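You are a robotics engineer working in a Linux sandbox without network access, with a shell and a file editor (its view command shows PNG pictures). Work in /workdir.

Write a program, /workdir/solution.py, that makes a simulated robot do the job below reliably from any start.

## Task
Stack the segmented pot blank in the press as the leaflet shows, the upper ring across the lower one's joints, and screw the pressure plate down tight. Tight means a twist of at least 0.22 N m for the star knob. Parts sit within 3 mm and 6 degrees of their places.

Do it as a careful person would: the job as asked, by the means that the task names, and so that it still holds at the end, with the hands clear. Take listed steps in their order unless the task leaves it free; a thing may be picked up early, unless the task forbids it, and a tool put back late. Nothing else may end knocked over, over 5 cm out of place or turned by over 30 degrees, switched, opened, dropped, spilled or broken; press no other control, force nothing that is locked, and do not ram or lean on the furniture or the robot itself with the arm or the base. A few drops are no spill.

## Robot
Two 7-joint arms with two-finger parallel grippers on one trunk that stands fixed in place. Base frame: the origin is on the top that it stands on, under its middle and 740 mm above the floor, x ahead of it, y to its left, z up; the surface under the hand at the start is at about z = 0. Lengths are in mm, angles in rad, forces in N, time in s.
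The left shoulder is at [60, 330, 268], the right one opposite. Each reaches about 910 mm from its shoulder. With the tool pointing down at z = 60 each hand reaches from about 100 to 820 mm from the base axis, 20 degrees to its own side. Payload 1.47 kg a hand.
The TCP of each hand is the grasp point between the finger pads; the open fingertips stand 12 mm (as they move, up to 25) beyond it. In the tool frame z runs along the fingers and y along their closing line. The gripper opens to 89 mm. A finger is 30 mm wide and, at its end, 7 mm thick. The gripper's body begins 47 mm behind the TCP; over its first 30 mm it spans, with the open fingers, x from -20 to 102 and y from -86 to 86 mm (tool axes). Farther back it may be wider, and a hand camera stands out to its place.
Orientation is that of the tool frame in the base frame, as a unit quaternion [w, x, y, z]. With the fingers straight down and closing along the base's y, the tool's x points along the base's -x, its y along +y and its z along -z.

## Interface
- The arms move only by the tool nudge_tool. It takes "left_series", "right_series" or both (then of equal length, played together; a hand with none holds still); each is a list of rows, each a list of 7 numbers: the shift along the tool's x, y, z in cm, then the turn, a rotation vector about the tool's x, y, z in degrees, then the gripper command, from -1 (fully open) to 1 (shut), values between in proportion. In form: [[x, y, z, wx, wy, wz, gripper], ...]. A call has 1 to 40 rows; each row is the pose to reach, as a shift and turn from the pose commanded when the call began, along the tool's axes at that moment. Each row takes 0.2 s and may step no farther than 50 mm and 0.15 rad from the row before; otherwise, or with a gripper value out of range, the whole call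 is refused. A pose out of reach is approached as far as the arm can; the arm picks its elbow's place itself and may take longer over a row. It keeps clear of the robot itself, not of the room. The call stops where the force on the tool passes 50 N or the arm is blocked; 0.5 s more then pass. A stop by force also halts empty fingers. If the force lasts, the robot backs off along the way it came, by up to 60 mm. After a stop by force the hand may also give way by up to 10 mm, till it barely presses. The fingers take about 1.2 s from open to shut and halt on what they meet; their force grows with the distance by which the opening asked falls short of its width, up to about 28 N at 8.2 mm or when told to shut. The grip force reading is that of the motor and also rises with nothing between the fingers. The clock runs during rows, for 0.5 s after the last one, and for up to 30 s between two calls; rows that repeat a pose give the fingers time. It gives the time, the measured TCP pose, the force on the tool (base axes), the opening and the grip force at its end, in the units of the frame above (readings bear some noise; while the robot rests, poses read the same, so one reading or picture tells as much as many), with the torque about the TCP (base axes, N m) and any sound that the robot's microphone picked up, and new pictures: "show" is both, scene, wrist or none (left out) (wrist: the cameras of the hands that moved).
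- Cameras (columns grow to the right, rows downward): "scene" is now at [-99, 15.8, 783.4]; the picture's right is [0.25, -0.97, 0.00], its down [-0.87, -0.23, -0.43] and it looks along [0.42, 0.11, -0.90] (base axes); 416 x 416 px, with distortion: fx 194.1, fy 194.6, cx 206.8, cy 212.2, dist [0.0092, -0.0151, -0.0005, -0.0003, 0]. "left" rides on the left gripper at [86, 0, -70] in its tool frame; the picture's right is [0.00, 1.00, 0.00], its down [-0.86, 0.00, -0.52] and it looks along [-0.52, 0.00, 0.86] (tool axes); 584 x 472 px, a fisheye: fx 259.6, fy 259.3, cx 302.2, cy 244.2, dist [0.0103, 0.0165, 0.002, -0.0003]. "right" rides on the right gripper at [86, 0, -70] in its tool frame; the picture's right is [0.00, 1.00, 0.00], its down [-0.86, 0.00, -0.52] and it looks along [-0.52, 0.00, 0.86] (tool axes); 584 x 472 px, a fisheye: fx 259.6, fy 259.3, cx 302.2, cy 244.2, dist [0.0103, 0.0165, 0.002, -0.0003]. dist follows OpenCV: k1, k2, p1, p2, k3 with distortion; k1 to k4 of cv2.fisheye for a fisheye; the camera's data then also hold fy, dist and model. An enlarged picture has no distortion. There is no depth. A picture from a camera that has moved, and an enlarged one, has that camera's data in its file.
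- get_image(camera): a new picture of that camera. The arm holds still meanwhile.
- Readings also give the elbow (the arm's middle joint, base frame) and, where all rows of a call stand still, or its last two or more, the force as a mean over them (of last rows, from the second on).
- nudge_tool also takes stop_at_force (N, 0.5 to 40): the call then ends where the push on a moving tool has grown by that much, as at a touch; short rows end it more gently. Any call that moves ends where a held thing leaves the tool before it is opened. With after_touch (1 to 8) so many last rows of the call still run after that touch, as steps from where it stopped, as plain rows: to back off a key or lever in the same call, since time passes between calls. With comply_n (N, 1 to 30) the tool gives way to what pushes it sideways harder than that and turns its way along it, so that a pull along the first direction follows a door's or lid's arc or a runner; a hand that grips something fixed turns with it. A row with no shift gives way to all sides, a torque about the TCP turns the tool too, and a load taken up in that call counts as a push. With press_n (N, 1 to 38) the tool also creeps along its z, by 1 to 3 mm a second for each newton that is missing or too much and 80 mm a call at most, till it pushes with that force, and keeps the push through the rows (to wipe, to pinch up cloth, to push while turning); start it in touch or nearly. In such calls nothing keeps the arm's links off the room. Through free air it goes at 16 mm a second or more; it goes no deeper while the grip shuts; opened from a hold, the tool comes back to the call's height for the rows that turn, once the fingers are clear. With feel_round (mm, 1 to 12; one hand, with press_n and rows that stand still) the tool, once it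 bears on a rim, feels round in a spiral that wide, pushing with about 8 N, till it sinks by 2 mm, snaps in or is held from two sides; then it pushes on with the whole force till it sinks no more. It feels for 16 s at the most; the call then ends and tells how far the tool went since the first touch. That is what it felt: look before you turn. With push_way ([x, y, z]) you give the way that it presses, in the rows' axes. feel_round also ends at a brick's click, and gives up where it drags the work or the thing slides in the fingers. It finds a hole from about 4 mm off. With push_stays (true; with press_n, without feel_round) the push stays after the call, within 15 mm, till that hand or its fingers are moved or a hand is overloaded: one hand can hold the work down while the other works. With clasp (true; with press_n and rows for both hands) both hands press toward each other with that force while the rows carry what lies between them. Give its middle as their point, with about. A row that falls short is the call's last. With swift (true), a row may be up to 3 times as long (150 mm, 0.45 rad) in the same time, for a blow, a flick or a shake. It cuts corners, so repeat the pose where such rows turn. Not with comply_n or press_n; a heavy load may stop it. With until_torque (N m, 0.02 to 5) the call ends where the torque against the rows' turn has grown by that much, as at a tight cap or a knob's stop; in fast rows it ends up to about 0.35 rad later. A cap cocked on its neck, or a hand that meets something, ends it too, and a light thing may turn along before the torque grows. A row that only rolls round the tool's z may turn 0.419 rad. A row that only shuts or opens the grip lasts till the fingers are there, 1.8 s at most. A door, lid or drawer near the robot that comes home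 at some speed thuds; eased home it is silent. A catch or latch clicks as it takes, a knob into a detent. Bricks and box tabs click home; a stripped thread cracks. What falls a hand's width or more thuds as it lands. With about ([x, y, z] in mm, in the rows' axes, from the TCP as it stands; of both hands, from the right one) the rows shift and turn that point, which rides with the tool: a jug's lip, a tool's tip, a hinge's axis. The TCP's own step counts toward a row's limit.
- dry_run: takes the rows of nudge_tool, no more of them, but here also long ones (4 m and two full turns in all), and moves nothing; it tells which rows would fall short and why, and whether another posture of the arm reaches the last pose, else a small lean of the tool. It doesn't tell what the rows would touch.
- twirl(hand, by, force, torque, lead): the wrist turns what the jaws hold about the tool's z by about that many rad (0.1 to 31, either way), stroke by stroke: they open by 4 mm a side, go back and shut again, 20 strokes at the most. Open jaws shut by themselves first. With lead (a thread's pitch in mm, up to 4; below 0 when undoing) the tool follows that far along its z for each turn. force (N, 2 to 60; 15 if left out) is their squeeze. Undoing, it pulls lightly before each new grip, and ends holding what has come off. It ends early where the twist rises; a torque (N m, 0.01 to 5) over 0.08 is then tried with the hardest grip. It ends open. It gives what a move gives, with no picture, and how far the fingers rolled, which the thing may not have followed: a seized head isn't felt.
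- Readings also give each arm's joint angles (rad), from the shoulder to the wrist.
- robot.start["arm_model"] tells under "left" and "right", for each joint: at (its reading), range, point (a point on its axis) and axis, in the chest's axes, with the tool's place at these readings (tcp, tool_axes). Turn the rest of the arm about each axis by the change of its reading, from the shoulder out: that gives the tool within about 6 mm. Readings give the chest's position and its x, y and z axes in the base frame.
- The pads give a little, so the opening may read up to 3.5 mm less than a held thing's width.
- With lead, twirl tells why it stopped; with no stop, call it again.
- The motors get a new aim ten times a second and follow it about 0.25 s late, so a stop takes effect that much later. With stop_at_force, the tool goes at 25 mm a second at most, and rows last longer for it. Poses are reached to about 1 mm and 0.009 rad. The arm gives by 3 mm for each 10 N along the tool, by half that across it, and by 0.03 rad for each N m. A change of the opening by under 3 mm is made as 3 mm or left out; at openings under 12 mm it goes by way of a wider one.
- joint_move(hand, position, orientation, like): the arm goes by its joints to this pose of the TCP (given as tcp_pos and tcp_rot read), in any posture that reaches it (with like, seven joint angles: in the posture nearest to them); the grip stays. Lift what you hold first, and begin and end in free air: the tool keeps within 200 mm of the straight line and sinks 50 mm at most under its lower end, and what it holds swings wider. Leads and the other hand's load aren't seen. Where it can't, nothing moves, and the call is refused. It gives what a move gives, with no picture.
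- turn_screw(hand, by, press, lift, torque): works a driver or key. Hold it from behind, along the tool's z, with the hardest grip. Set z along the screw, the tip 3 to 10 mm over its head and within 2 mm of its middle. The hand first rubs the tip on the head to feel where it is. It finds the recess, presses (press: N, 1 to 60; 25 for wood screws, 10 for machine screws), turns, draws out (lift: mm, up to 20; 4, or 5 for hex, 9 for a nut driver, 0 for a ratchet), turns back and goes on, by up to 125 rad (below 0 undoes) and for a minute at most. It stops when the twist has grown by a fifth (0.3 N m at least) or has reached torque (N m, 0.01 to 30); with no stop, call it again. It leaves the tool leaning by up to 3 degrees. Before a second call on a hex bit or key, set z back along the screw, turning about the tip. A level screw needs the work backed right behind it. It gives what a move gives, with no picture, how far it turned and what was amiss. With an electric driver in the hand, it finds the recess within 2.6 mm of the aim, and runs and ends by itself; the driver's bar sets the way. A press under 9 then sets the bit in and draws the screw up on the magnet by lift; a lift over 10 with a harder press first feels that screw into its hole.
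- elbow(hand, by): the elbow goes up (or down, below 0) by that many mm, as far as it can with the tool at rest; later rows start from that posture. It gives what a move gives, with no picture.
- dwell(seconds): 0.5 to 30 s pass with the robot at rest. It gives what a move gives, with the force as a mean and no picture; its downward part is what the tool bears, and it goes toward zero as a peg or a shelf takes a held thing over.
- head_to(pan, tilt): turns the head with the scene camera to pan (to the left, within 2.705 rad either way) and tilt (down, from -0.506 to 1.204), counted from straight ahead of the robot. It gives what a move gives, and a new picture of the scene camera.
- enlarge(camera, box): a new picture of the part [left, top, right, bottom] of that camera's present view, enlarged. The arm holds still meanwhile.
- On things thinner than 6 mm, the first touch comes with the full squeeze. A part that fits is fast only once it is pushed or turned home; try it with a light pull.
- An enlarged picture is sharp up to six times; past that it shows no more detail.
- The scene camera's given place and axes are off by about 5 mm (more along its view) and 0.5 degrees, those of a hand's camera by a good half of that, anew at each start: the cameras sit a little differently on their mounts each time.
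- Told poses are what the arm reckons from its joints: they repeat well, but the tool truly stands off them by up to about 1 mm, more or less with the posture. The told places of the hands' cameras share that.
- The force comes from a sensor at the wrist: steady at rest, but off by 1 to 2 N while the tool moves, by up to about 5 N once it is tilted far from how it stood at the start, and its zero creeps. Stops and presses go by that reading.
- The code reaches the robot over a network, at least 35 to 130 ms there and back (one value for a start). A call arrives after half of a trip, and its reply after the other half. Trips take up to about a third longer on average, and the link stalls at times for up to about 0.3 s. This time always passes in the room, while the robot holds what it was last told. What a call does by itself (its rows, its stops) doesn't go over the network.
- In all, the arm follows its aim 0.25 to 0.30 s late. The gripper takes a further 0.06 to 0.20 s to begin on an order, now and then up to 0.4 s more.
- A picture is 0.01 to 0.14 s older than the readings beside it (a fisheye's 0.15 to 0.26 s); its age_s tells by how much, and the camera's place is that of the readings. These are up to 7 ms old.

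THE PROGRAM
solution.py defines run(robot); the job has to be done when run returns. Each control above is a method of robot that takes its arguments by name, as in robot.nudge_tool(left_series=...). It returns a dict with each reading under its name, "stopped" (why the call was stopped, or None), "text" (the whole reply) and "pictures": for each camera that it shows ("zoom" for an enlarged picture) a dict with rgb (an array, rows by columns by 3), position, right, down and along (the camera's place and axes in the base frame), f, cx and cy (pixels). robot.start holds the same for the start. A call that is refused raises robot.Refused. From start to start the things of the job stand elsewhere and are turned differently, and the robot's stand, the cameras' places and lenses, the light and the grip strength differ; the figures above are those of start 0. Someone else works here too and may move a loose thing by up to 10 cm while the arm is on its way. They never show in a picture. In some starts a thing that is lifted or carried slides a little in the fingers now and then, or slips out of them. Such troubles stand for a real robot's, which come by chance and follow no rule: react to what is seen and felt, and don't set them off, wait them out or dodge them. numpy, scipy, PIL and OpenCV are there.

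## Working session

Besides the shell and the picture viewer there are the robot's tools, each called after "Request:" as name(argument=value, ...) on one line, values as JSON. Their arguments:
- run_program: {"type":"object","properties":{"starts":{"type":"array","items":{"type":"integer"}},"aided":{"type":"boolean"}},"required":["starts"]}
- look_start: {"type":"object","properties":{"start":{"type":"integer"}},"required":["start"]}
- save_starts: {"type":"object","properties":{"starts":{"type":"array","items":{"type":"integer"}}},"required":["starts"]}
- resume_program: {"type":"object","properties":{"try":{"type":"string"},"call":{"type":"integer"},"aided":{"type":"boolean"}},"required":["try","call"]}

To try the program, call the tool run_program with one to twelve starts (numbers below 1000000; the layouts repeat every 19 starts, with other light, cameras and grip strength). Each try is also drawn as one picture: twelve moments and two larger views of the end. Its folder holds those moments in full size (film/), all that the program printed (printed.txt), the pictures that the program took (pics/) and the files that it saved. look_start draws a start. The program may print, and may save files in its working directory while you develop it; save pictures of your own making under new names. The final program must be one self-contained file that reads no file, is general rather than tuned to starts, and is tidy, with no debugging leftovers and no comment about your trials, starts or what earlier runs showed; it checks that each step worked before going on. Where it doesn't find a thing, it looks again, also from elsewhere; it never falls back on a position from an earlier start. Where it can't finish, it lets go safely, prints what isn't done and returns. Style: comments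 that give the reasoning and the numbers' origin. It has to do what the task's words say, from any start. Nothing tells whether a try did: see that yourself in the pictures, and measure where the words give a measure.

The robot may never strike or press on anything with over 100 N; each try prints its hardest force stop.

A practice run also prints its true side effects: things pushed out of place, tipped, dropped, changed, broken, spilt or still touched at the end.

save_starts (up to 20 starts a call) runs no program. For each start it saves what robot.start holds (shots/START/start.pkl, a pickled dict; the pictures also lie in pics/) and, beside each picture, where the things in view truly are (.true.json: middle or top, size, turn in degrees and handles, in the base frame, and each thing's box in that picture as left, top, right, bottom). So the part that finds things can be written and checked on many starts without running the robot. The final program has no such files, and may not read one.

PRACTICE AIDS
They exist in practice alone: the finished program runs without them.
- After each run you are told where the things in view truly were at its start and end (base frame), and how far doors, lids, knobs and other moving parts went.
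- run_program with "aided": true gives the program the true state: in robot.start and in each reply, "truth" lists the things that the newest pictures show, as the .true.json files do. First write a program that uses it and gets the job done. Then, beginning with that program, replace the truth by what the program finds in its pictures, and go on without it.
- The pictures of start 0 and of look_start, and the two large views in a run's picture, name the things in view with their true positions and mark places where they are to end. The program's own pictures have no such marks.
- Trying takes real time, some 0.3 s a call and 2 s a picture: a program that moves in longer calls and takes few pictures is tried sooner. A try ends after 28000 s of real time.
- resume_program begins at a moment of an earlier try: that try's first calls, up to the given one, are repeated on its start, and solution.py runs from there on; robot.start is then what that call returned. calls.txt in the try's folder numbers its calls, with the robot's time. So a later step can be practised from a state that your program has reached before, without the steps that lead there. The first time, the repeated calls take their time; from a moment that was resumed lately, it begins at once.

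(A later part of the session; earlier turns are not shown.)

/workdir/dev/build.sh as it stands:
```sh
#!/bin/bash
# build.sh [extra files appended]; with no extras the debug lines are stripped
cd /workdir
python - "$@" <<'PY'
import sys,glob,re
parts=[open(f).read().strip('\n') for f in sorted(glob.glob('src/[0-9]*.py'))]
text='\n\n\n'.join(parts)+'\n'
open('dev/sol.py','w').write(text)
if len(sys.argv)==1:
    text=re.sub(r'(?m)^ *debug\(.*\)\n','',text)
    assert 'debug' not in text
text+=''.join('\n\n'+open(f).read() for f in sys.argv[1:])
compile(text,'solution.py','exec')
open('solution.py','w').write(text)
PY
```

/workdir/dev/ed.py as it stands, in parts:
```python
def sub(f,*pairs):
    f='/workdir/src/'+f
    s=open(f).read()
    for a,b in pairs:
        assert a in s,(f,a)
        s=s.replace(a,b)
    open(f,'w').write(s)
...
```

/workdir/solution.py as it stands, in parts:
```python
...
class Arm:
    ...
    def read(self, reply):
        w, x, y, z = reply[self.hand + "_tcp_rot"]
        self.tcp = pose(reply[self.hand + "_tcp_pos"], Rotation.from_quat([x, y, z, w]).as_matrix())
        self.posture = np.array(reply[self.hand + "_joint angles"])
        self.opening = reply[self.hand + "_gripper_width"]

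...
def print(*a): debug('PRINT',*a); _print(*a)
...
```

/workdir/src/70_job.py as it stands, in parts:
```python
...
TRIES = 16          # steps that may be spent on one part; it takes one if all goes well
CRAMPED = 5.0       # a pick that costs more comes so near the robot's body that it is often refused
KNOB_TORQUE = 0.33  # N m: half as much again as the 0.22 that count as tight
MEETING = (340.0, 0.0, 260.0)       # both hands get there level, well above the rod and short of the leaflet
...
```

```bash
cd /workdir; python - <<'E'
import sys; sys.path.insert(0,'dev')
from ed import *
sub('70_job.py',('''CRAMPED = 5.0       # a pick that costs more comes so near the robot's body that it is often refused
''','''CRAMPED = 5.0       # the cost of a gap of 25 mm to the robot's body, about the least that the controller allows
'''))
E
dev/build.sh; awk 'length>120{print FILENAME": "FNR}' solution.py; python -m pyflakes solution.py 2>&1 | head; python - <<'E'
import re,ast,collections
t=open('/workdir/solution.py').read()
names=collections.Counter(re.findall(r'[A-Za-z_]\w*',t))
tree=ast.parse(t)
defs={n.name for n in ast.walk(tree) if isinstance(n,(ast.FunctionDef,ast.ClassDef))}|{n.id for n in ast.walk(tree) if isinstance(n,ast.Name) and isinstance(n.ctx,ast.Store)}|{n.attr for n in ast.walk(tree) if isinstance(n,ast.Attribute) and isinstance(n.ctx,ast.Store)}
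print([d for d in defs if names[d]<2])
print(re.findall(r'(?i).*\b(?:trial|earlier run|start \d|debug|open\().*',t))
E
wc -l solution.py; cp solution.py dev/final_032.py; rm -rf dev/src_032; cp -r src dev/src_032
```

```text
python3.13: No module named pyflakes
['run']
[]
1976 solution.py
```

Request:
run_program(starts=[48,49,50,51,52,53,54,55,56,57,58,59])

```text
start 48: the program ran to its end; ended at 838 s after 488 calls; force stops 0; side effects: none; picture: runs/032_start48/film.png
truly, at the start (base frame, mm): walnut segment middle [480.0, 137.0, 11.0], turned -86.0 degrees; walnut segment middle [421.0, -273.0, 11.0], turned -118.0 degrees; maple segment middle [126.0, 16.0, 11.0], turned 62.0 degrees; maple segment middle [486.0, -271.0, 11.0], turned 104.0 degrees; padauk segment middle [245.0, -188.0, 11.0], turned -144.0 degrees; padauk segment middle [351.0, 180.0, 11.0], turned -165.0 degrees; walnut segment middle [158.0, -111.0, 11.0], turned 48.0 degrees; walnut segment middle [461.0, -170.0, 11.0], turned 72.0 degrees; maple segment middle [381.0, 325.0, 11.0], turned -65.0 degrees; maple segment middle [252.0, -328.0, 11.0], turned 169.0 degrees; padauk segment middle [65.0, 201.0, 11.0], turned -129.0 degrees; padauk segment middle [294.0, 124.0, 11.0], turned -171.0 degrees; pressure plate middle [415.0, -415.0, 16.0], turned -157.0 degrees; star knob middle [143.0, 398.0, 12.0], turned 105.0 degrees; leaflet middle [628.0, 15.0, 133.0], turned -93.0 degrees
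truly, at the end (base frame, mm): walnut segment middle [306.0, -36.0, 51.0], turned -60.0 degrees; walnut segment middle [300.0, -10.0, 29.0], turned -90.0 degrees; maple segment middle [350.0, -61.0, 51.0], turned 0.0 degrees; maple segment middle [325.0, -54.0, 29.0], turned -30.0 degrees; padauk segment middle [375.0, -53.0, 29.0], turned 30.0 degrees; padauk segment middle [325.0, 34.0, 29.0], turned -150.0 degrees; walnut segment middle [395.0, 15.0, 51.0], turned 120.0 degrees; walnut segment middle [400.0, -10.0, 29.0], turned 90.0 degrees; maple segment middle [376.0, 34.0, 29.0], turned 150.0 degrees; maple segment middle [351.0, 41.0, 51.0], turned 180.0 degrees; padauk segment middle [394.0, -36.0, 51.0], turned 60.0 degrees; padauk segment middle [307.0, 15.0, 51.0], turned -120.0 degrees; pressure plate middle [350.0, -9.0, 78.0], turned 11.0 degrees; star knob middle [350.0, -10.0, 106.0], turned 24.0 degrees; steel spike middle [410.0, 640.0, 52.0], turned 90.0 degrees; drilled spike block middle [410.0, 700.0, 14.0], turned -90.0 degrees
At the second walnut segment of the lower ring: the fingers missed the walnut.
At the second walnut segment of the lower ring: the walnut is not where it was.
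The blank is stacked and the knob is tight.

start 49: the program ran to its end; ended at 847 s after 485 calls; force stops 0; side effects: none; picture: runs/032_start49/film.png
truly, at the start (base frame, mm): walnut segment middle [210.0, 103.0, 11.0], turned 99.0 degrees; walnut segment middle [330.0, -280.0, 11.0], turned -81.0 degrees; maple segment middle [504.0, 250.0, 11.0], turned 135.0 degrees; maple segment middle [19.0, -221.0, 11.0], turned -109.0 degrees; padauk segment middle [159.0, -248.0, 11.0], turned -105.0 degrees; padauk segment middle [474.0, 55.0, 11.0], turned -96.0 degrees; walnut segment middle [206.0, 15.0, 11.0], turned -94.0 degrees; walnut segment middle [466.0, -280.0, 11.0], turned -121.0 degrees; maple segment middle [162.0, 192.0, 11.0], turned 88.0 degrees; maple segment middle [319.0, -450.0, 11.0], turned 22.0 degrees; padauk segment middle [330.0, 159.0, 11.0], turned 150.0 degrees; padauk segment middle [336.0, 28.0, 11.0], turned 5.0 degrees; pressure plate middle [299.0, -617.0, 16.0], turned -97.0 degrees; star knob middle [329.0, 282.0, 12.0], turned -169.0 degrees; leaflet middle [629.0, -184.0, 133.0], turned -89.0 degrees
truly, at the end (base frame, mm): walnut segment middle [400.0, -110.0, 29.0], turned 90.0 degrees; walnut segment middle [307.0, -136.0, 51.0], turned -60.0 degrees; maple segment middle [376.0, -66.0, 29.0], turned 150.0 degrees; maple segment middle [351.0, -161.0, 51.0], turned 0.0 degrees; padauk segment middle [394.0, -135.0, 51.0], turned 60.0 degrees; padauk segment middle [324.0, -67.0, 29.0], turned -150.0 degrees; walnut segment middle [300.0, -111.0, 29.0], turned -90.0 degrees; walnut segment middle [394.0, -85.0, 51.0], turned 120.0 degrees; maple segment middle [350.0, -59.0, 51.0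], turned 180.0 degrees; maple segment middle [325.0, -153.0, 29.0], turned -30.0 degrees; padauk segment middle [375.0, -153.0, 29.0], turned 30.0 degrees; padauk segment middle [306.0, -84.0, 51.0], turned -120.0 degrees; pressure plate middle [350.0, -110.0, 78.0], turned 1.0 degrees; star knob middle [350.0, -110.0, 106.0], turned 112.0 degrees; cork guard middle [275.0, 645.0, 12.0], turned 90.0 degrees; cork guard middle [275.0, 590.0, 12.0], turned 90.0 degrees
The blank is stacked and the knob is tight.

start 50: the program ran to its end; ended at 766 s after 438 calls; force stops 0; side effects: none; picture: runs/032_start50/film.png
truly, at the start (base frame, mm): walnut segment middle [163.0, 264.0, 11.0], turned 10.0 degrees; walnut segment middle [434.0, -184.0, 11.0], turned -54.0 degrees; maple segment middle [214.0, 126.0, 11.0], turned -88.0 degrees; maple segment middle [276.0, -340.0, 11.0], turned -70.0 degrees; padauk segment middle [300.0, -239.0, 11.0], turned -7.0 degrees; padauk segment middle [421.0, 157.0, 11.0], turned 130.0 degrees; walnut segment middle [268.0, -147.0, 11.0], turned 119.0 degrees; walnut segment middle [190.0, -266.0, 11.0], turned 55.0 degrees; maple segment middle [311.0, 142.0, 11.0], turned 59.0 degrees; maple segment middle [135.0, 2.0, 11.0], turned -122.0 degrees; padauk segment middle [79.0, 114.0, 11.0], turned 33.0 degrees; padauk segment middle [293.0, 418.0, 11.0], turned -172.0 degrees; pressure plate middle [456.0, -438.0, 16.0], turned -109.0 degrees; star knob middle [372.0, 270.0, 12.0], turned 74.0 degrees; leaflet middle [621.0, -79.0, 133.0], turned -92.0 degrees
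truly, at the end (base frame, mm): walnut segment middle [307.0, -35.0, 51.0], turned -60.0 degrees; walnut segment middle [300.0, -10.0, 29.0], turned -90.0 degrees; maple segment middle [325.0, -53.0, 29.0], turned -30.0 degrees; maple segment middle [350.0, -61.0, 51.0], turned 0.0 degrees; padauk segment middle [306.0, 15.0, 51.0], turned -120.0 degrees; padauk segment middle [375.0, -53.0, 29.0], turned 30.0 degrees; walnut segment middle [400.0, -10.0, 29.0], turned 90.0 degrees; walnut segment middle [393.0, 16.0, 51.0], turned 120.0 degrees; maple segment middle [375.0, 33.0, 29.0], turned 150.0 degrees; maple segment middle [351.0, 42.0, 51.0], turned -180.0 degrees; padauk segment middle [394.0, -34.0, 51.0], turned 60.0 degrees; padauk segment middle [324.0, 33.0, 29.0], turned -150.0 degrees; pressure plate middle [351.0, -9.0, 78.0], turned 178.0 degrees; star knob middle [350.0, -10.0, 106.0], turned -119.0 degrees; drilled spike block middle [410.0, 700.0, 14.0], turned -90.0 degrees
The blank is stacked and the knob is tight.

start 51: the program ran to its end; ended at 814 s after 430 calls; force stops 0; side effects: none; picture: runs/032_start51/film.png
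truly, at the start (base frame, mm): walnut segment middle [220.0, 170.0, 11.0], turned -151.0 degrees; walnut segment middle [76.0, -196.0, 11.0], turned -149.0 degrees; maple segment middle [177.0, 398.0, 11.0], turned 67.0 degrees; maple segment middle [17.0, -105.0, 11.0], turned -115.0 degrees; padauk segment middle [352.0, -199.0, 11.0], turned 33.0 degrees; padauk segment middle [116.0, 189.0, 11.0], turned -122.0 degrees; walnut segment middle [144.0, -113.0, 11.0], turned -71.0 degrees; walnut segment middle [347.0, -115.0, 11.0], turned 67.0 degrees; maple segment middle [346.0, 301.0, 11.0], turned -178.0 degrees; maple segment middle [375.0, 217.0, 11.0], turned -104.0 degrees; padauk segment middle [437.0, 297.0, 11.0], turned 83.0 degrees; padauk segment middle [139.0, 10.0, 11.0], turned 8.0 degrees; pressure plate middle [270.0, -444.0, 16.0], turned -36.0 degrees; star knob middle [431.0, 515.0, 12.0], turned -123.0 degrees; leaflet middle [555.0, 2.0, 133.0], turned -90.0 degrees
truly, at the end (base frame, mm): walnut segment middle [344.0, 66.0, 51.0], turned 120.0 degrees; walnut segment middle [257.0, 15.0, 51.0], turned -60.0 degrees; maple segment middle [300.0, 90.0, 51.0], turned 180.0 degrees; maple segment middle [300.0, -10.0, 51.0], turned 0.0 degrees; padauk segment middle [274.0, 83.0, 29.0], turned -150.0 degrees; padauk segment middle [344.0, 15.0, 51.0], turned 60.0 degrees; walnut segment middle [350.0, 40.0, 29.0], turned 90.0 degrees; walnut segment middle [250.0, 39.0, 29.0], turned -90.0 degrees; maple segment middle [325.0, 83.0, 29.0], turned 150.0 degrees; maple segment middle [275.0, -4.0, 29.0], turned -30.0 degrees; padauk segment middle [325.0, -3.0, 29.0], turned 30.0 degrees; padauk segment middle [256.0, 65.0, 51.0],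 turned -120.0 degrees; pressure plate middle [300.0, 41.0, 78.0], turned 21.0 degrees; star knob middle [300.0, 40.0, 106.0], turned 25.0 degrees; drilled spike block middle [360.0, 750.0, 14.0], turned -90.0 degrees
The blank is stacked and the knob is tight.

start 52: the program ran to its end; ended at 1345 s after 747 calls; force stops 0; side effects: none; picture: runs/032_start52/film.png
truly, at the start (base frame, mm): walnut segment middle [363.0, 400.0, 11.0], turned -105.0 degrees; walnut segment middle [193.0, -333.0, 11.0], turned -9.0 degrees; maple segment middle [441.0, 477.0, 11.0], turned -166.0 degrees; maple segment middle [383.0, -249.0, 11.0], turned 4.0 degrees; padauk segment middle [134.0, -225.0, 11.0], turned 64.0 degrees; padauk segment middle [170.0, 243.0, 11.0], turned -142.0 degrees; walnut segment middle [288.0, -231.0, 11.0], turned 53.0 degrees; walnut segment middle [238.0, -124.0, 11.0], turned -60.0 degrees; maple segment middle [242.0, 245.0, 11.0], turned -90.0 degrees; maple segment middle [118.0, 38.0, 11.0], turned 128.0 degrees; padauk segment middle [254.0, 335.0, 11.0], turned -164.0 degrees; padauk segment middle [337.0, 195.0, 11.0], turned -71.0 degrees; pressure plate middle [449.0, -390.0, 16.0], turned 119.0 degrees; star knob middle [32.0, 239.0, 12.0], turned 13.0 degrees; leaflet middle [543.0, 81.0, 133.0], turned -89.0 degrees
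truly, at the end (base frame, mm): walnut segment middle [344.0, 67.0, 51.0], turned 120.0 degrees; walnut segment middle [257.0, 15.0, 51.0], turned -60.0 degrees; maple segment middle [325.0, 84.0, 29.0], turned 150.0 degrees; maple segment middle [274.0, -2.0, 29.0], turned -30.0 degrees; padauk segment middle [275.0, 84.0, 29.0], turned -150.0 degrees; padauk segment middle [345.0, 17.0, 51.0], turned 60.0 degrees; walnut segment middle [350.0, 41.0, 29.0], turned -90.0 degrees; walnut segment middle [250.0, 41.0, 29.0], turned -90.0 degrees; maple segment middle [300.0, 91.0, 51.0], turned 180.0 degrees; maple segment middle [300.0, -10.0, 51.0], turned 0.0 degrees; padauk segment middle [256.0, 65.0, 51.0], turned -120.0 degrees; padauk segment middle [325.0, -3.0, 29.0], turned 31.0 degrees; pressure plate middle [300.0, 41.0, 78.0], turned -124.0 degrees; star knob middle [300.0, 40.0, 106.0], turned 24.0 degrees; steel spike middle [360.0, 690.0, 52.0], turned 90.0 degrees; drilled spike block middle [360.0, 750.0, 14.0], turned -90.0 degrees
At the first walnut segment of the lower ring: the walnut slipped out of the fingers.
At the first walnut segment of the lower ring: the walnut slipped out of the fingers.
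At the first padauk segment of the lower ring: the padauk is not where it was.
At the second maple segment of the upper ring: the maple has shifted too far in the fingers.
At the second maple segment of the upper ring: the maple slipped out of the fingers.
At the second padauk segment of the upper ring: the right arm may not go down to the padauk.
At the second padauk segment of the upper ring: the right arm may not go down to the padauk.
At the second padauk segment of the upper ring: the padauk slipped out of the fingers.
At the star knob: the right arm may not go there (it found no way there; nothing moved).
At the star knob: the right arm may not go there (it found no way there; nothing moved).
The blank is stacked and the knob is tight.

start 53: the program ran to its end; ended at 868 s after 494 calls; force stops 0; side effects: none; picture: runs/032_start53/film.png
truly, at the start (base frame, mm): walnut segment middle [412.0, 389.0, 11.0], turned -94.0 degrees; walnut segment middle [247.0, -81.0, 11.0], turned -106.0 degrees; maple segment middle [126.0, 170.0, 11.0], turned -142.0 degrees; maple segment middle [159.0, -274.0, 11.0], turned 13.0 degrees; padauk segment middle [560.0, -184.0, 11.0], turned -78.0 degrees; padauk segment middle [352.0, 234.0, 11.0], turned 55.0 degrees; walnut segment middle [427.0, -89.0, 11.0], turned -150.0 degrees; walnut segment middle [175.0, -9.0, 11.0], turned 132.0 degrees; maple segment middle [204.0, 257.0, 11.0], turned 113.0 degrees; maple segment middle [323.0, -88.0, 11.0], turned -46.0 degrees; padauk segment middle [191.0, 539.0, 11.0], turned 109.0 degrees; padauk segment middle [426.0, 292.0, 11.0], turned 73.0 degrees; pressure plate middle [407.0, -397.0, 16.0], turned 162.0 degrees; star knob middle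 [313.0, 420.0, 12.0], turned -165.0 degrees; leaflet middle [592.0, 156.0, 133.0], turned -91.0 degrees
truly, at the end (base frame, mm): walnut segment middle [306.0, 65.0, 51.0], turned -60.0 degrees; walnut segment middle [300.0, 91.0, 29.0], turned -90.0 degrees; maple segment middle [326.0, 47.0, 29.0], turned -30.0 degrees; maple segment middle [351.0, 40.0, 51.0], turned 0.0 degrees; padauk segment middle [376.0, 47.0, 29.0], turned 30.0 degrees; padauk segment middle [325.0, 134.0, 29.0], turned -150.0 degrees; walnut segment middle [394.0, 117.0, 51.0], turned 120.0 degrees; walnut segment middle [400.0, 91.0, 29.0], turned 90.0 degrees; maple segment middle [350.0, 141.0, 51.0], turned 180.0 degrees; maple segment middle [376.0, 134.0, 29.0], turned 150.0 degrees; padauk segment middle [394.0, 66.0, 51.0], turned 60.0 degrees; padauk segment middle [306.0, 116.0, 51.0], turned -120.0 degrees; pressure plate middle [350.0, 91.0, 78.0], turned 97.0 degrees; star knob middle [350.0, 90.0, 106.0], turned 93.0 degrees; cork guard middle [275.0, 735.0, 12.0], turned 90.0 degrees; cork guard middle [275.0, 790.0, 12.0], turned 90.0 degrees
At the second walnut segment of the upper ring: the fingers missed the walnut.
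At the second walnut segment of the upper ring: the walnut is not where it was.
At the second padauk segment of the upper ring: the padauk has shifted too far in the fingers.
The blank is stacked and the knob is tight.

start 54: the program ran to its end; ended at 780 s after 429 calls; force stops 0; side effects: none; picture: runs/032_start54/film.png
truly, at the start (base frame, mm): walnut segment middle [381.0, 544.0, 11.0], turned 19.0 degrees; walnut segment middle [179.0, -33.0, 11.0], turned 156.0 degrees; maple segment middle [183.0, 435.0, 11.0], turned -135.0 degrees; maple segment middle [143.0, -130.0, 11.0], turned -169.0 degrees; padauk segment middle [163.0, 76.0, 11.0], turned 100.0 degrees; padauk segment middle [476.0, 128.0, 11.0], turned -55.0 degrees; walnut segment middle [188.0, 232.0, 11.0], turned -133.0 degrees; walnut segment middle [495.0, -122.0, 11.0], turned 80.0 degrees; maple segment middle [438.0, 470.0, 11.0], turned 122.0 degrees; maple segment middle [385.0, -6.0, 11.0], turned 160.0 degrees; padauk segment middle [291.0, 360.0, 11.0], turned -126.0 degrees; padauk segment middle [359.0, 616.0, 11.0], turned 153.0 degrees; pressure plate middle [397.0, -267.0, 16.0], turned 178.0 degrees; star knob middle [267.0, 627.0, 12.0], turned -179.0 degrees; leaflet middle [628.0, 87.0, 133.0], turned -90.0 degrees
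truly, at the end (base frame, mm): walnut segment middle [300.0, 190.0, 29.0], turned -90.0 degrees; walnut segment middle [400.0, 190.0, 29.0], turned 90.0 degrees; maple segment middle [350.0, 241.0, 51.0], turned 180.0 degrees; maple segment middle [350.0, 139.0, 51.0], turned -1.0 degrees; padauk segment middle [325.0, 233.0, 29.0], turned -150.0 degrees; padauk segment middle [395.0, 164.0, 51.0], turned 60.0 degrees; walnut segment middle [394.0, 216.0, 51.0], turned 120.0 degrees; walnut segment middle [307.0, 165.0, 51.0], turned -60.0 degrees; maple segment middle [325.0, 147.0, 29.0], turned -30.0 degrees; maple segment middle [375.0, 234.0, 29.0], turned 150.0 degrees; padauk segment middle [375.0, 147.0, 29.0], turned 30.0 degrees; padauk segment middle [307.0, 216.0, 51.0], turned -120.0 degrees; pressure plate middle [350.0, 190.0, 78.0], turned -88.0 degrees; star knob middle [350.0, 190.0, 106.0], turned -115.0 degrees; cork guard middle [275.0, 835.0, 12.0], turned 90.0 degrees; steel spike middle [410.0, 840.0, 52.0], turned 90.0 degrees
At the second maple segment of the lower ring: the fingers missed the maple.
At the first maple segment of the upper ring: the maple is not where it was.
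The blank is stacked and the knob is tight.

start 55: the program ran to its end; ended at 919 s after 516 calls; force stops 0; side effects: none; picture: runs/032_start55/film.png
truly, at the start (base frame, mm): walnut segment middle [386.0, 349.0, 11.0], turned -24.0 degrees; walnut segment middle [374.0, -109.0, 11.0], turned 53.0 degrees; maple segment middle [294.0, 556.0, 11.0], turned 142.0 degrees; maple segment middle [197.0, -142.0, 11.0], turned -131.0 degrees; padauk segment middle [146.0, 81.0, 11.0], turned 38.0 degrees; padauk segment middle [474.0, 19.0, 11.0], turned -115.0 degrees; walnut segment middle [558.0, -301.0, 11.0], turned -1.0 degrees; walnut segment middle [352.0, -26.0, 11.0], turned 13.0 degrees; maple segment middle [131.0, -14.0, 11.0], turned 64.0 degrees; maple segment middle [431.0, -194.0, 11.0], turned 15.0 degrees; padauk segment middle [258.0, 272.0, 11.0], turned -107.0 degrees; padauk segment middle [394.0, 467.0, 11.0], turned -25.0 degrees; pressure plate middle [216.0, -336.0, 16.0], turned 146.0 degrees; star knob middle [324.0, 269.0, 12.0], turned 5.0 degrees; leaflet middle [627.0, 99.0, 133.0], turned -92.0 degrees
truly, at the end (base frame, mm): walnut segment middle [300.0, 90.0, 29.0], turned -90.0 degrees; walnut segment middle [400.0, 90.0, 29.0], turned 90.0 degrees; maple segment middle [350.0, 140.0, 51.0], turned 180.0 degrees; maple segment middle [324.0, 47.0, 29.0], turned -30.0 degrees; padauk segment middle [306.0, 115.0, 51.0], turned -120.0 degrees; padauk segment middle [394.0, 65.0, 51.0], turned 60.0 degrees; walnut segment middle [393.0, 115.0, 51.0], turned 120.0 degrees; walnut segment middle [306.0, 64.0, 51.0], turned -60.0 degrees; maple segment middle [350.0, 38.0, 51.0], turned 0.0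 degrees; maple segment middle [375.0, 133.0, 29.0], turned 150.0 degrees; padauk segment middle [375.0, 46.0, 29.0], turned 30.0 degrees; padauk segment middle [325.0, 133.0, 29.0], turned -150.0 degrees; pressure plate middle [350.0, 90.0, 78.0], turned 109.0 degrees; star knob middle [350.0, 90.0, 106.0], turned 7.0 degrees; cork guard middle [275.0, 735.0, 12.0], turned 90.0 degrees; cork guard middle [275.0, 790.0, 12.0], turned 90.0 degrees
At the first maple segment of the upper ring: the maple slipped out of the fingers.
At the first maple segment of the upper ring: the maple has shifted too far in the fingers.
At the second maple segment of the upper ring: the maple slipped out of the fingers.
The blank is stacked and the knob is tight.

start 56: the program ran to its end; ended at 847 s after 469 calls; force stops 0; side effects: none; picture: runs/032_start56/film.png
truly, at the start (base frame, mm): walnut segment middle [426.0, 363.0, 11.0], turned 49.0 degrees; walnut segment middle [312.0, -98.0, 11.0], turned -163.0 degrees; maple segment middle [356.0, 530.0, 11.0], turned -120.0 degrees; maple segment middle [108.0, -130.0, 11.0], turned 91.0 degrees; padauk segment middle [336.0, 4.0, 11.0], turned -132.0 degrees; padauk segment middle [256.0, 618.0, 11.0], turned -51.0 degrees; walnut segment middle [89.0, 119.0, 11.0], turned -51.0 degrees; walnut segment middle [473.0, -46.0, 11.0], turned 147.0 degrees; maple segment middle [190.0, 514.0, 11.0], turned 125.0 degrees; maple segment middle [570.0, -31.0, 11.0], turned 70.0 degrees; padauk segment middle [486.0, 562.0, 11.0], turned 12.0 degrees; padauk segment middle [176.0, 252.0, 11.0], turned -104.0 degrees; pressure plate middle [392.0, -274.0, 16.0], turned 152.0 degrees; star knob middle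 [342.0, 424.0, 12.0], turned 102.0 degrees; leaflet middle [602.0, 239.0, 133.0], turned -91.0 degrees
truly, at the end (base frame, mm): walnut segment middle [300.0, 190.0, 29.0], turned -90.0 degrees; walnut segment middle [400.0, 190.0, 29.0], turned 89.0 degrees; maple segment middle [325.0, 147.0, 29.0], turned -30.0 degrees; maple segment middle [350.0, 140.0, 51.0], turned -1.0 degrees; padauk segment middle [395.0, 167.0, 51.0], turned 60.0 degrees; padauk segment middle [325.0, 234.0, 29.0], turned -151.0 degrees; walnut segment middle [395.0, 216.0, 51.0], turned 120.0 degrees; walnut segment middle [306.0, 165.0, 51.0], turned -60.0 degrees; maple segment middle [350.0, 241.0, 51.0], turned 179.0 degrees; maple segment middle [376.0, 233.0, 29.0], turned 150.0 degrees; padauk segment middle [375.0, 146.0, 29.0], turned 30.0 degrees; padauk segment middle [306.0, 216.0, 51.0], turned -120.0 degrees; pressure plate middle [350.0, 191.0, 78.0], turned -28.0 degrees; star knob middle [350.0, 190.0, 106.0], turned 48.0 degrees; cork guard middle [275.0, 835.0, 12.0], turned 90.0 degrees; steel spike middle [410.0, 840.0, 52.0], turned 90.0 degrees
The blank is stacked and the knob is tight.

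start 57: the program ran to its end; ended at 779 s after 452 calls; force stops 0; side effects: none; picture: runs/032_start57/film.png
truly, at the start (base frame, mm): walnut segment middle [159.0, 233.0, 11.0], turned 84.0 degrees; walnut segment middle [456.0, -66.0, 11.0], turned 136.0 degrees; maple segment middle [190.0, 137.0, 11.0], turned -125.0 degrees; maple segment middle [236.0, -57.0, 11.0], turned -82.0 degrees; padauk segment middle [352.0, 35.0, 11.0], turned -105.0 degrees; padauk segment middle [115.0, 431.0, 11.0], turned 113.0 degrees; walnut segment middle [222.0, -144.0, 11.0], turned 136.0 degrees; walnut segment middle [105.0, 146.0, 11.0], turned 39.0 degrees; maple segment middle [217.0, 633.0, 11.0], turned -6.0 degrees; maple segment middle [423.0, 31.0, 11.0], turned -40.0 degrees; padauk segment middle [322.0, 406.0, 11.0], turned -30.0 degrees; padauk segment middle [368.0, 481.0, 11.0], turned -141.0 degrees; pressure plate middle [311.0, -281.0, 16.0], turned -23.0 degrees; star knob middle [408.0, 349.0, 12.0], turned 141.0 degrees; leaflet middle [631.0, 220.0, 133.0], turned -90.0 degrees
truly, at the end (base frame, mm): walnut segment middle [394.0, 216.0, 51.0], turned 120.0 degrees; walnut segment middle [400.0, 190.0, 29.0], turned 90.0 degrees; maple segment middle [350.0, 139.0, 51.0], turned -1.0 degrees; maple segment middle [376.0, 233.0, 29.0], turned 150.0 degrees; padauk segment middle [394.0, 165.0, 51.0], turned 60.0 degrees; padauk segment middle [307.0, 215.0, 51.0], turned -120.0 degrees; walnut segment middle [300.0, 190.0, 29.0], turned -90.0 degrees; walnut segment middle [306.0, 165.0, 51.0], turned -60.0 degrees; maple segment middle [349.0, 241.0, 51.0], turned 180.0 degrees; maple segment middle [324.0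, 147.0, 29.0], turned -30.0 degrees; padauk segment middle [375.0, 146.0, 29.0], turned 30.0 degrees; padauk segment middle [324.0, 233.0, 29.0], turned -150.0 degrees; pressure plate middle [350.0, 190.0, 78.0], turned 10.0 degrees; star knob middle [350.0, 190.0, 106.0], turned -12.0 degrees; cork guard middle [275.0, 835.0, 12.0], turned 90.0 degrees; steel spike middle [410.0, 840.0, 52.0], turned 90.0 degrees
The blank is stacked and the knob is tight.

start 58: the program ran to its end; ended at 813 s after 457 calls; force stops 0; side effects: none; picture: runs/032_start58/film.png
truly, at the start (base frame, mm): walnut segment middle [467.0, 184.0, 11.0], turned 23.0 degrees; walnut segment middle [364.0, -112.0, 11.0], turned 70.0 degrees; maple segment middle [386.0, 495.0, 11.0], turned 80.0 degrees; maple segment middle [103.0, -137.0, 11.0], turned 112.0 degrees; padauk segment middle [442.0, -202.0, 11.0], turned 48.0 degrees; padauk segment middle [349.0, 382.0, 11.0], turned 55.0 degrees; walnut segment middle [291.0, -137.0, 11.0], turned -106.0 degrees; walnut segment middle [208.0, -90.0, 11.0], turned 37.0 degrees; maple segment middle [197.0, 251.0, 11.0], turned -16.0 degrees; maple segment middle [285.0, -249.0, 11.0], turned 141.0 degrees; padauk segment middle [350.0, 189.0, 11.0], turned -86.0 degrees; padauk segment middle [196.0, 26.0, 11.0], turned -147.0 degrees; pressure plate middle [410.0, -415.0, 16.0], turned 76.0 degrees; star knob middle [183.0, 350.0, 12.0], turned -66.0 degrees; leaflet middle [620.0, 52.0, 133.0], turned -90.0 degrees
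truly, at the end (base frame, mm): walnut segment middle [394.0, 65.0, 51.0], turned 120.0 degrees; walnut segment middle [400.0, 40.0, 29.0], turned 90.0 degrees; maple segment middle [350.0, 91.0, 51.0], turned 180.0 degrees; maple segment middle [376.0, 83.0, 29.0], turned 150.0 degrees; padauk segment middle [324.0, 83.0, 29.0], turned -150.0 degrees; padauk segment middle [375.0, -4.0, 29.0], turned 29.0 degrees; walnut segment middle [300.0, 40.0, 29.0], turned -90.0 degrees; walnut segment middle [306.0, 15.0, 51.0], turned -60.0 degrees; maple segment middle [350.0, -10.0, 51.0], turned 0.0 degrees; maple segment middle [324.0, -3.0, 29.0], turned -30.0 degrees; padauk segment middle [306.0, 65.0, 51.0], turned -120.0 degrees; padauk segment middle [393.0, 14.0, 51.0], turned 60.0 degrees; pressure plate middle [351.0, 40.0, 78.0], turned -173.0 degrees; star knob middle [350.0, 40.0, 106.0], turned 89.0 degrees; steel spike middle [410.0, 690.0, 52.0], turned 90.0 degrees; drilled spike block middle [410.0, 750.0, 14.0], turned -90.0 degrees
At the second walnut segment of the upper ring: the walnut lies otherwise than it seemed to.
The blank is stacked and the knob is tight.

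start 59: the program ran to its end; ended at 817 s after 464 calls; force stops 0; side effects: none; picture: runs/032_start59/film.png
truly, at the start (base frame, mm): walnut segment middle [304.0, -84.0, 11.0], turned 117.0 degrees; walnut segment middle [563.0, -582.0, 11.0], turned -36.0 degrees; maple segment middle [213.0, -268.0, 11.0], turned 130.0 degrees; maple segment middle [115.0, -567.0, 11.0], turned -121.0 degrees; padauk segment middle [205.0, -731.0, 11.0], turned 95.0 degrees; padauk segment middle [202.0, 39.0, 11.0], turned 18.0 degrees; walnut segment middle [360.0, -604.0, 11.0], turned -68.0 degrees; walnut segment middle [195.0, -439.0, 11.0], turned 143.0 degrees; maple segment middle [64.0, -127.0, 11.0], turned -56.0 degrees; maple segment middle [477.0, -547.0, 11.0], turned 99.0 degrees; padauk segment middle [442.0, 80.0, 11.0], turned -8.0 degrees; padauk segment middle [194.0, -171.0, 11.0], turned -160.0 degrees; pressure plate middle [340.0, -725.0, 16.0], turned 90.0 degrees; star knob middle [361.0, 155.0, 12.0], turned 108.0 degrees; leaflet middle [578.0, -265.0, 133.0], turned -95.0 degrees
truly, at the end (base frame, mm): walnut segment middle [300.0, -311.0, 29.0], turned -90.0 degrees; walnut segment middle [400.0, -310.0, 29.0], turned 90.0 degrees; maple segment middle [351.0, -260.0, 51.0], turned 180.0 degrees; maple segment middle [325.0, -354.0, 29.0], turned -30.0 degrees; padauk segment middle [394.0, -335.0, 51.0], turned 60.0 degrees; padauk segment middle [375.0, -354.0, 29.0], turned 30.0 degrees; walnut segment middle [395.0, -286.0, 51.0], turned 120.0 degrees; walnut segment middle [306.0, -336.0, 51.0], turned -59.0 degrees; maple segment middle [349.0, -361.0, 51.0], turned 0.0 degrees; maple segment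 middle [376.0, -266.0, 29.0], turned 150.0 degrees; padauk segment middle [326.0, -267.0, 29.0], turned -149.0 degrees; padauk segment middle [306.0, -286.0, 51.0], turned -120.0 degrees; pressure plate middle [351.0, -310.0, 78.0], turned -146.0 degrees; star knob middle [350.0, -310.0, 106.0], turned 77.0 degrees; cork guard middle [275.0, 445.0, 12.0], turned 90.0 degrees
At the first maple segment of the lower ring: the fingers missed the maple.
At the second maple segment of the upper ring: the maple is not where it was.
The blank is stacked and the knob is tight.
```

```bash
cd /workdir; ls runs/032_start52 runs/032_start52/film; ls runs/032_start52/pics | grep png | head -60 | tr '\n' ' '; sed -n 40,135p runs/032_start52/calls.txt | cut -c1-130
```

```text
runs/032_start52:
calls.txt
film
film.png
pics
printed.txt
solution.py

runs/032_start52/film:
00_0s.png
01_38s.png
02_90s.png
03_129s.png
04_193s.png
05_309s.png
06_432s.png
07_657s.png
08_771s.png
09_903s.png
10_1112s.png
11_1345s.png
000_left.png 000_right.png 000_scene.png 005_left.png 009_left.png 016_right.png 020_right.png 025_zoom.png 029_zoom.png 032_zoom.png 040_zoom.png 044_zoom.png 048_zoom.png 053_left.png 069_left.png 076_left.png 080_left.png 088_right.png 092_right.png 097_left.png 101_left.png 108_right.png 113_right.png 118_left.png 121_left.png 126_right.png 131_right.png 138_left.png 141_zoom.png 144_zoom.png 148_zoom.png 153_left.png 165_left.png 168_left.png 175_right.png 179_right.png 183_left.png 187_left.png 193_right.png 198_right.png 202_left.png 206_left.png 210_right.png 215_right.png 221_left.png 224_zoom.png 228_zoom.png 231_zoom.png 236_left.png 255_left.png 258_zoom.png 261_zoom.png 264_zoom.png 269_left.png 280_left.png 291_left.png 295_left.png 305_left.png 317_left.png 323_left.png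 40 79.4 s dwell
41 79.5 s get_image
42 80.2 s dry_run
43 82.5 s nudge_tool
44 83.5 s nudge_tool
45 84.4 s nudge_tool
46 85.3 s nudge_tool
47 87.2 s nudge_tool
48 88.1 s nudge_tool
49 89.6 s nudge_tool
50 90.9 s nudge_tool
51 93.5 s joint_move
52 96.9 s nudge_tool
53 98.0 s dwell
54 98.2 s get_image
55 99.1 s nudge_tool
56 101.3 s nudge_tool
57 102.5 s nudge_tool
58 104.5 s nudge_tool
59 105.7 s dwell
60 105.9 s get_image
61 109.3 s joint_move
62 110.4 s dwell
63 110.6 s get_image
64 113.4 s joint_move
65 116.0 s joint_move
66 118.6 s joint_move
67 121.0 s joint_move
68 122.2 s dwell
69 122.3 s get_image
70 129.4 s joint_move
71 130.6 s dwell
72 130.8 s get_image
73 135.0 s joint_move
74 138.9 s joint_move
75 140.1 s dwell
76 140.2 s get_image
77 147.1 s joint_move
78 148.3 s dwell
79 148.4 s get_image
80 151.5 s joint_move
81 154.4 s joint_move
82 157.1 s joint_move
83 159.8 s joint_move
84 161.0 s dwell
85 161.1 s get_image
86 165.0 s joint_move
87 168.5 s joint_move
88 169.7 s dwell
89 169.8 s get_image
90 173.7 s joint_move
91 177.3 s joint_move
92 178.4 s dwell
93 178.6 s get_image
94 185.7 s joint_move
95 186.9 s dwell
96 187.0 s get_image
97 192.6 s joint_move
98 195.9 s joint_move
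99 197.1 s dwell
100 197.2 s get_image
101 200.9 s joint_move
102 204.4 s joint_move
103 205.5 s dwell
104 205.7 s get_image
105 208.7 s joint_move
106 211.3 s joint_move
107 214.1 s joint_move
108 216.7 s joint_move
109 217.8 s dwell
110 217.9 s get_image
111 220.4 s joint_move
112 221.6 s dwell
113 221.7 s enlarge
114 224.8 s joint_move
115 225.9 s dwell
116 226.1 s enlarge
117 229.1 s joint_move
118 230.3 s dwell
119 230.4 s enlarge
120 247.4 s nudge_tool
121 249.3 s joint_move
122 250.5 s dwell
123 250.7 s get_image
124 251.3 s dry_run
125 253.6 s nudge_tool
126 254.5 s nudge_tool
127 255.4 s nudge_tool
128 256.2 s nudge_tool
129 258.1 s nudge_tool
130 260.1 s nudge_tool
131 262.0 s nudge_tool
132 264.1 s nudge_tool
133 265.3 s dwell
134 265.4 s get_image
135 270.8 s joint_move
```

View /workdir/runs/032_start52/film.png

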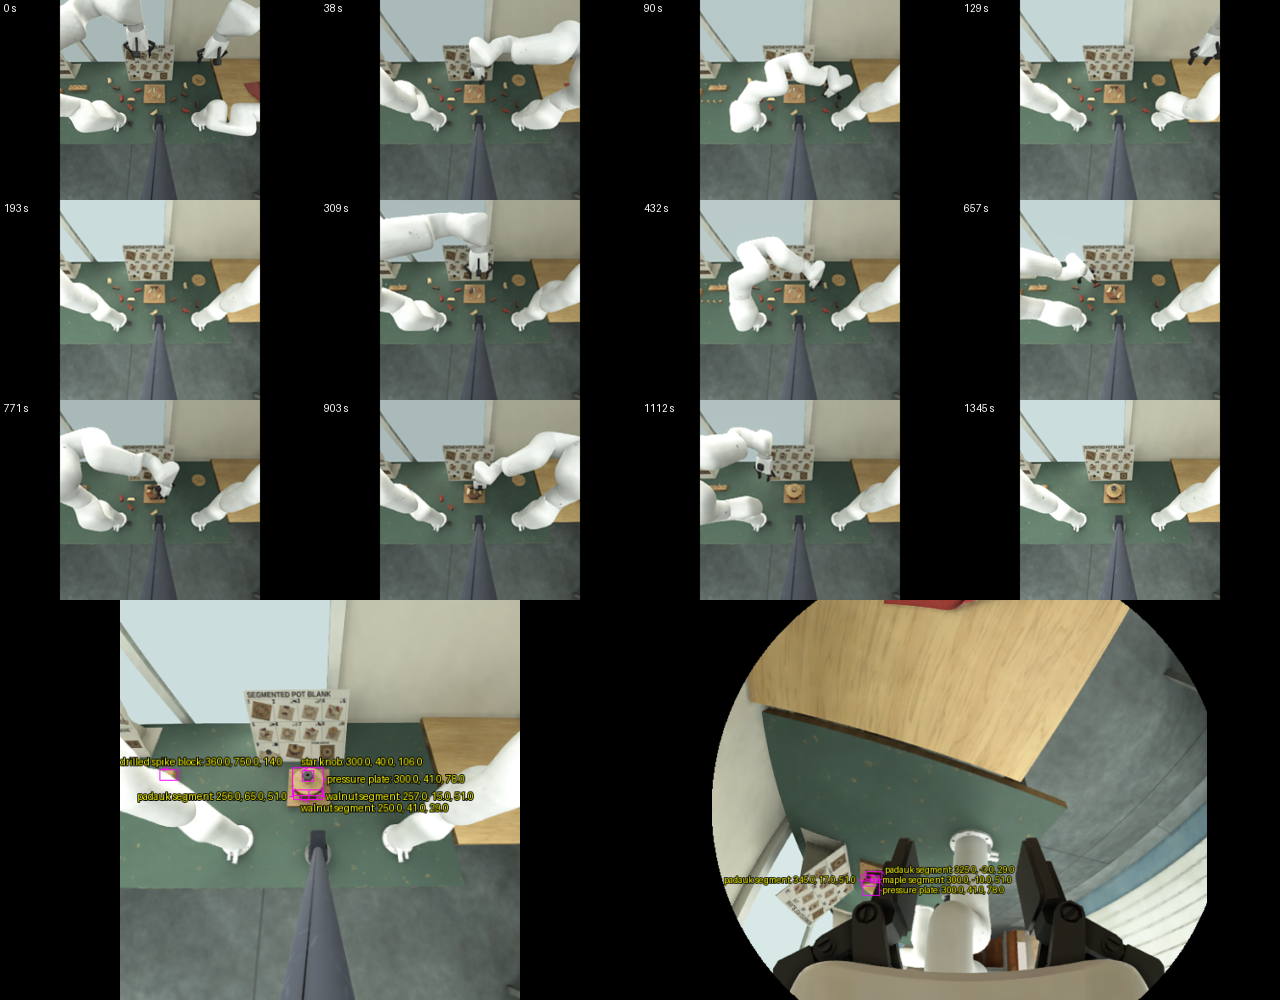

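```bash
cd /workdir; cat dev/mont.py; ls runs/032_start52/pics | grep zoom.png | tr '\n' ' '; python - <<'E'
from PIL import Image, ImageDraw
import glob
d='/workdir/runs/032_start52/pics/'
z=sorted(glob.glob(d+'*_zoom.png'))
names=[d+n+'.png' for n in ('053_left','069_left','076_left','141_zoom','144_zoom','153_left','165_left','168_left','224_zoom','228_zoom','236_left','255_left')]
W,H=400,330
m=Image.new('RGB',(W*4,H*3))
for i,n in enumerate(names):
    im=Image.open(n).convert('RGB'); im.thumbnail((W,H)); ImageDraw.Draw(im).text((3,3),n[-12:],fill='yellow'); m.paste(im,(i%4*W,i//4*H))
m.save('/workdir/dev/m.png')
E
```

```text
import cv2, numpy as np, sys
def mont(ims, cols):
    h=max(i.shape[0] for i in ims); w=max(i.shape[1] for i in ims)
    rows=(len(ims)+cols-1)//cols
    M=np.zeros((rows*h,cols*w,3),np.uint8)
    for k,i in enumerate(ims):
        M[k//cols*h:k//cols*h+i.shape[0],k%cols*w:k%cols*w+i.shape[1]]=i
    return M
if __name__=='__main__':
    out=sys.argv[1]; cols=int(sys.argv[2]); sc=float(sys.argv[3])
    cv2.imwrite(out,mont([cv2.resize(cv2.imread(f),None,fx=sc,fy=sc,interpolation=cv2.INTER_CUBIC if sc>1 else cv2.INTER_AREA) for f in sys.argv[4:]],cols))
025_zoom.png 029_zoom.png 032_zoom.png 040_zoom.png 044_zoom.png 048_zoom.png 141_zoom.png 144_zoom.png 148_zoom.png 224_zoom.png 228_zoom.png 231_zoom.png 258_zoom.png 261_zoom.png 264_zoom.png 441_zoom.png 445_zoom.png 448_zoom.png 556_zoom.png 560_zoom.png 563_zoom.png 683_zoom.png 686_zoom.png 689_zoom.png 
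```

View /workdir/dev/m.png

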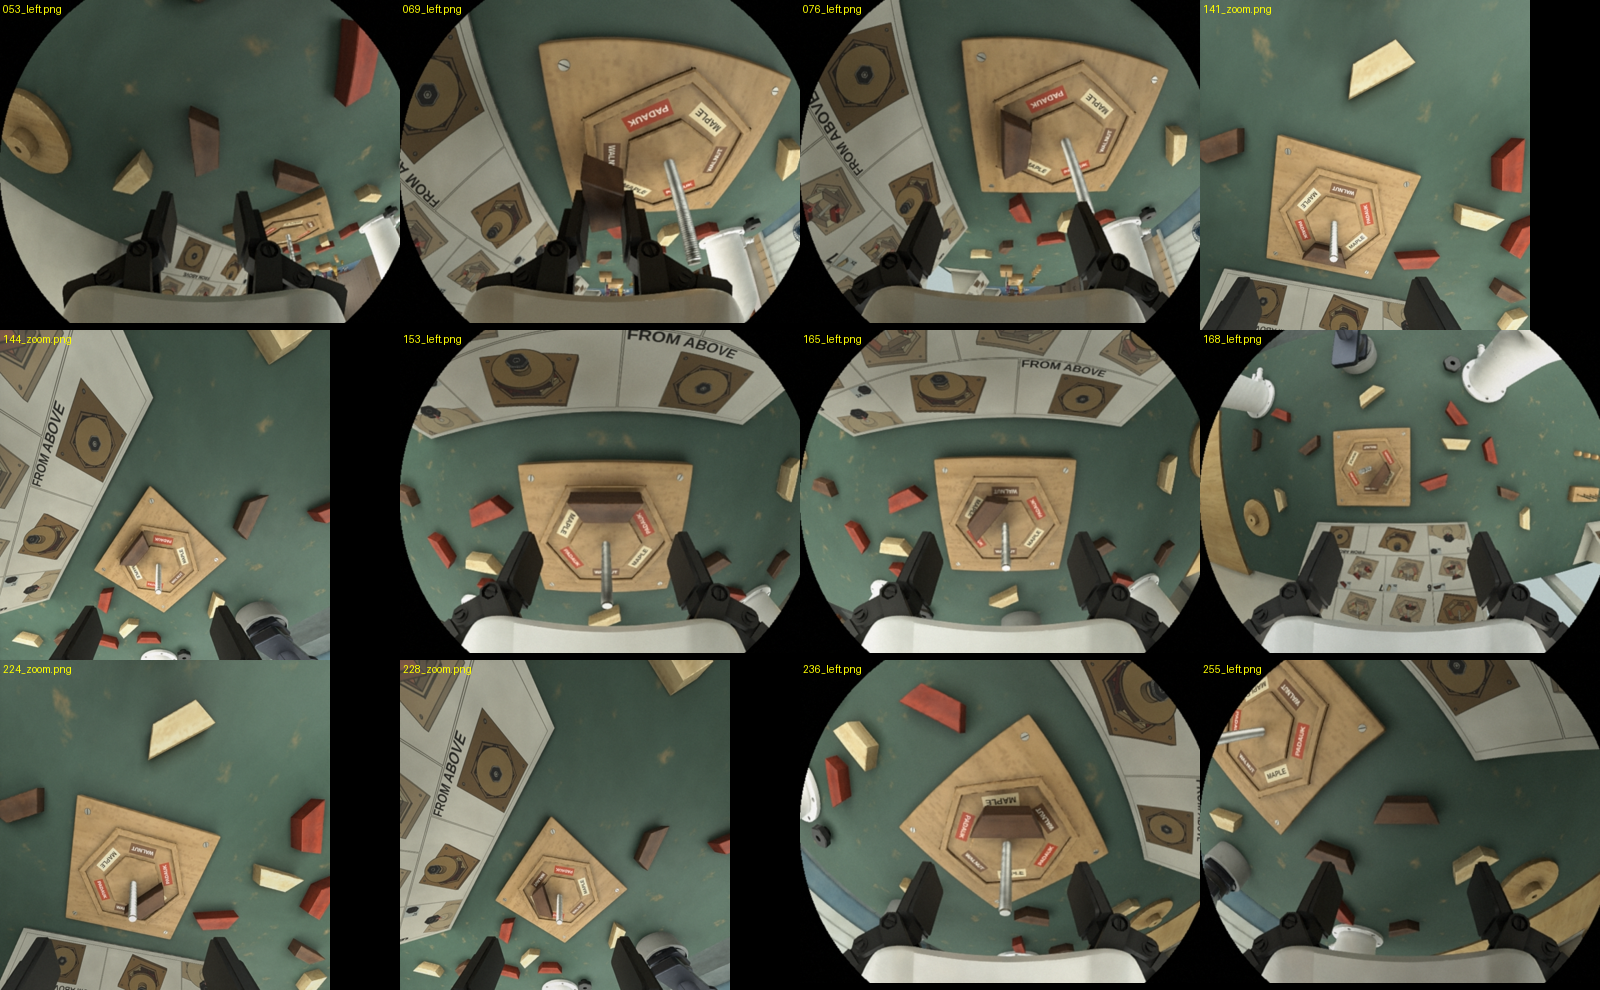

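```bash
cd /workdir; d=runs/032_start52/pics; python dev/mont.py dev/m.png 3 0.8 $d/441_zoom.png $d/445_zoom.png $d/448_zoom.png $d/683_zoom.png $d/686_zoom.png $d/689_zoom.png; cat dev/stats.py | head -40
```

```text
import sys,re,glob,numpy as np
np.set_printoptions(precision=2,suppress=True,linewidth=170)
R={'lower':[],'upper':[]}; Q=[]
for d in sorted(sum([glob.glob(f'/workdir/runs/{r}_start*') for r in sys.argv[1:]],[])):
    seen={}; info={}; fill=None
    for l in open(d+'/debug.txt'):
        if ' FILL ' in l: fill=l.split(' FILL ')[1].strip()
        m=re.search(r' pick \w+ (\w+) <(\S+) (\S+)',l)
        if m: pick=m.groups()
        m=re.search(r'line up .* slid \((.*?)\) (\S+)',l)
        if m: slid=[float(x) for x in m[1].replace('|','').split()]; cl=float(m[2])
        m=re.search(r'\d+     press \((\S+) (\S+)',l)
        if m: pr=[float(m[1]),float(m[2])]
        m=re.search(r'\d+ in \[(.*?)\]',l)
        if m: inn=[float(x) for x in m[1].split()]; pr0=pr
        m=re.search(r'\d+ placed \((.*?)\) (\S+)',l)
        if m: info[fill]=(pick,slid,cl,pr0,inn,[float(x) for x in m[1].replace('|','').split()],pr); seen.pop(fill,None)
        m=re.search(r'review (.*?) \((.*?)\) (\S+)',l)
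        if m and m[1] not in seen:
            v=[float(x) for x in m[2].replace('|','').split()]; seen[m[1]]=v
            ring='upper' if 'upper' in m[1] else 'lower'; R[ring].append([v[0],-v[1]+0.7*(ring=='upper'),v[5]])
            i=info[m[1]]; e=np.hypot(*R[ring][-1][:2])
            Q.append((e,d.split('/')[-1],m[1].replace('segment of the ',''),np.array(R[ring][-1]),*i))
for k,v in R.items():
    v=np.array(v); print(k,len(v),'tan/rad/deg mean',v.mean(0),'std',v.std(0),'max',np.abs(v).max(0),'norm pct',np.percentile(np.hypot(v[:,0],v[:,1]),[50,90,97,100]))
for q in sorted(Q,key=lambda q:-q[0])[:14]: print('%.1f'%q[0],*q[1:4],*q[4],'slid',q[5][:3],q[6],'press',q[7],'in',q[8][:2],'look',q[9][:2],q[10])
for lean in ('0.00','0.28','-0.28'):
  for side in ('0.00','3.14'):
    v=np.array([q[3] for q in Q if q[4][1:]==(side,lean) and 'upper' in q[2]])
    if len(v): print('upper',side,lean,len(v),v.mean(0),v.std(0))
for side in ('0.00','3.14'):
    v=np.array([q[3] for q in Q if q[4][1]==side and 'lower' in q[2]]); print('lower',side,len(v),v.mean(0),v.std(0))
```

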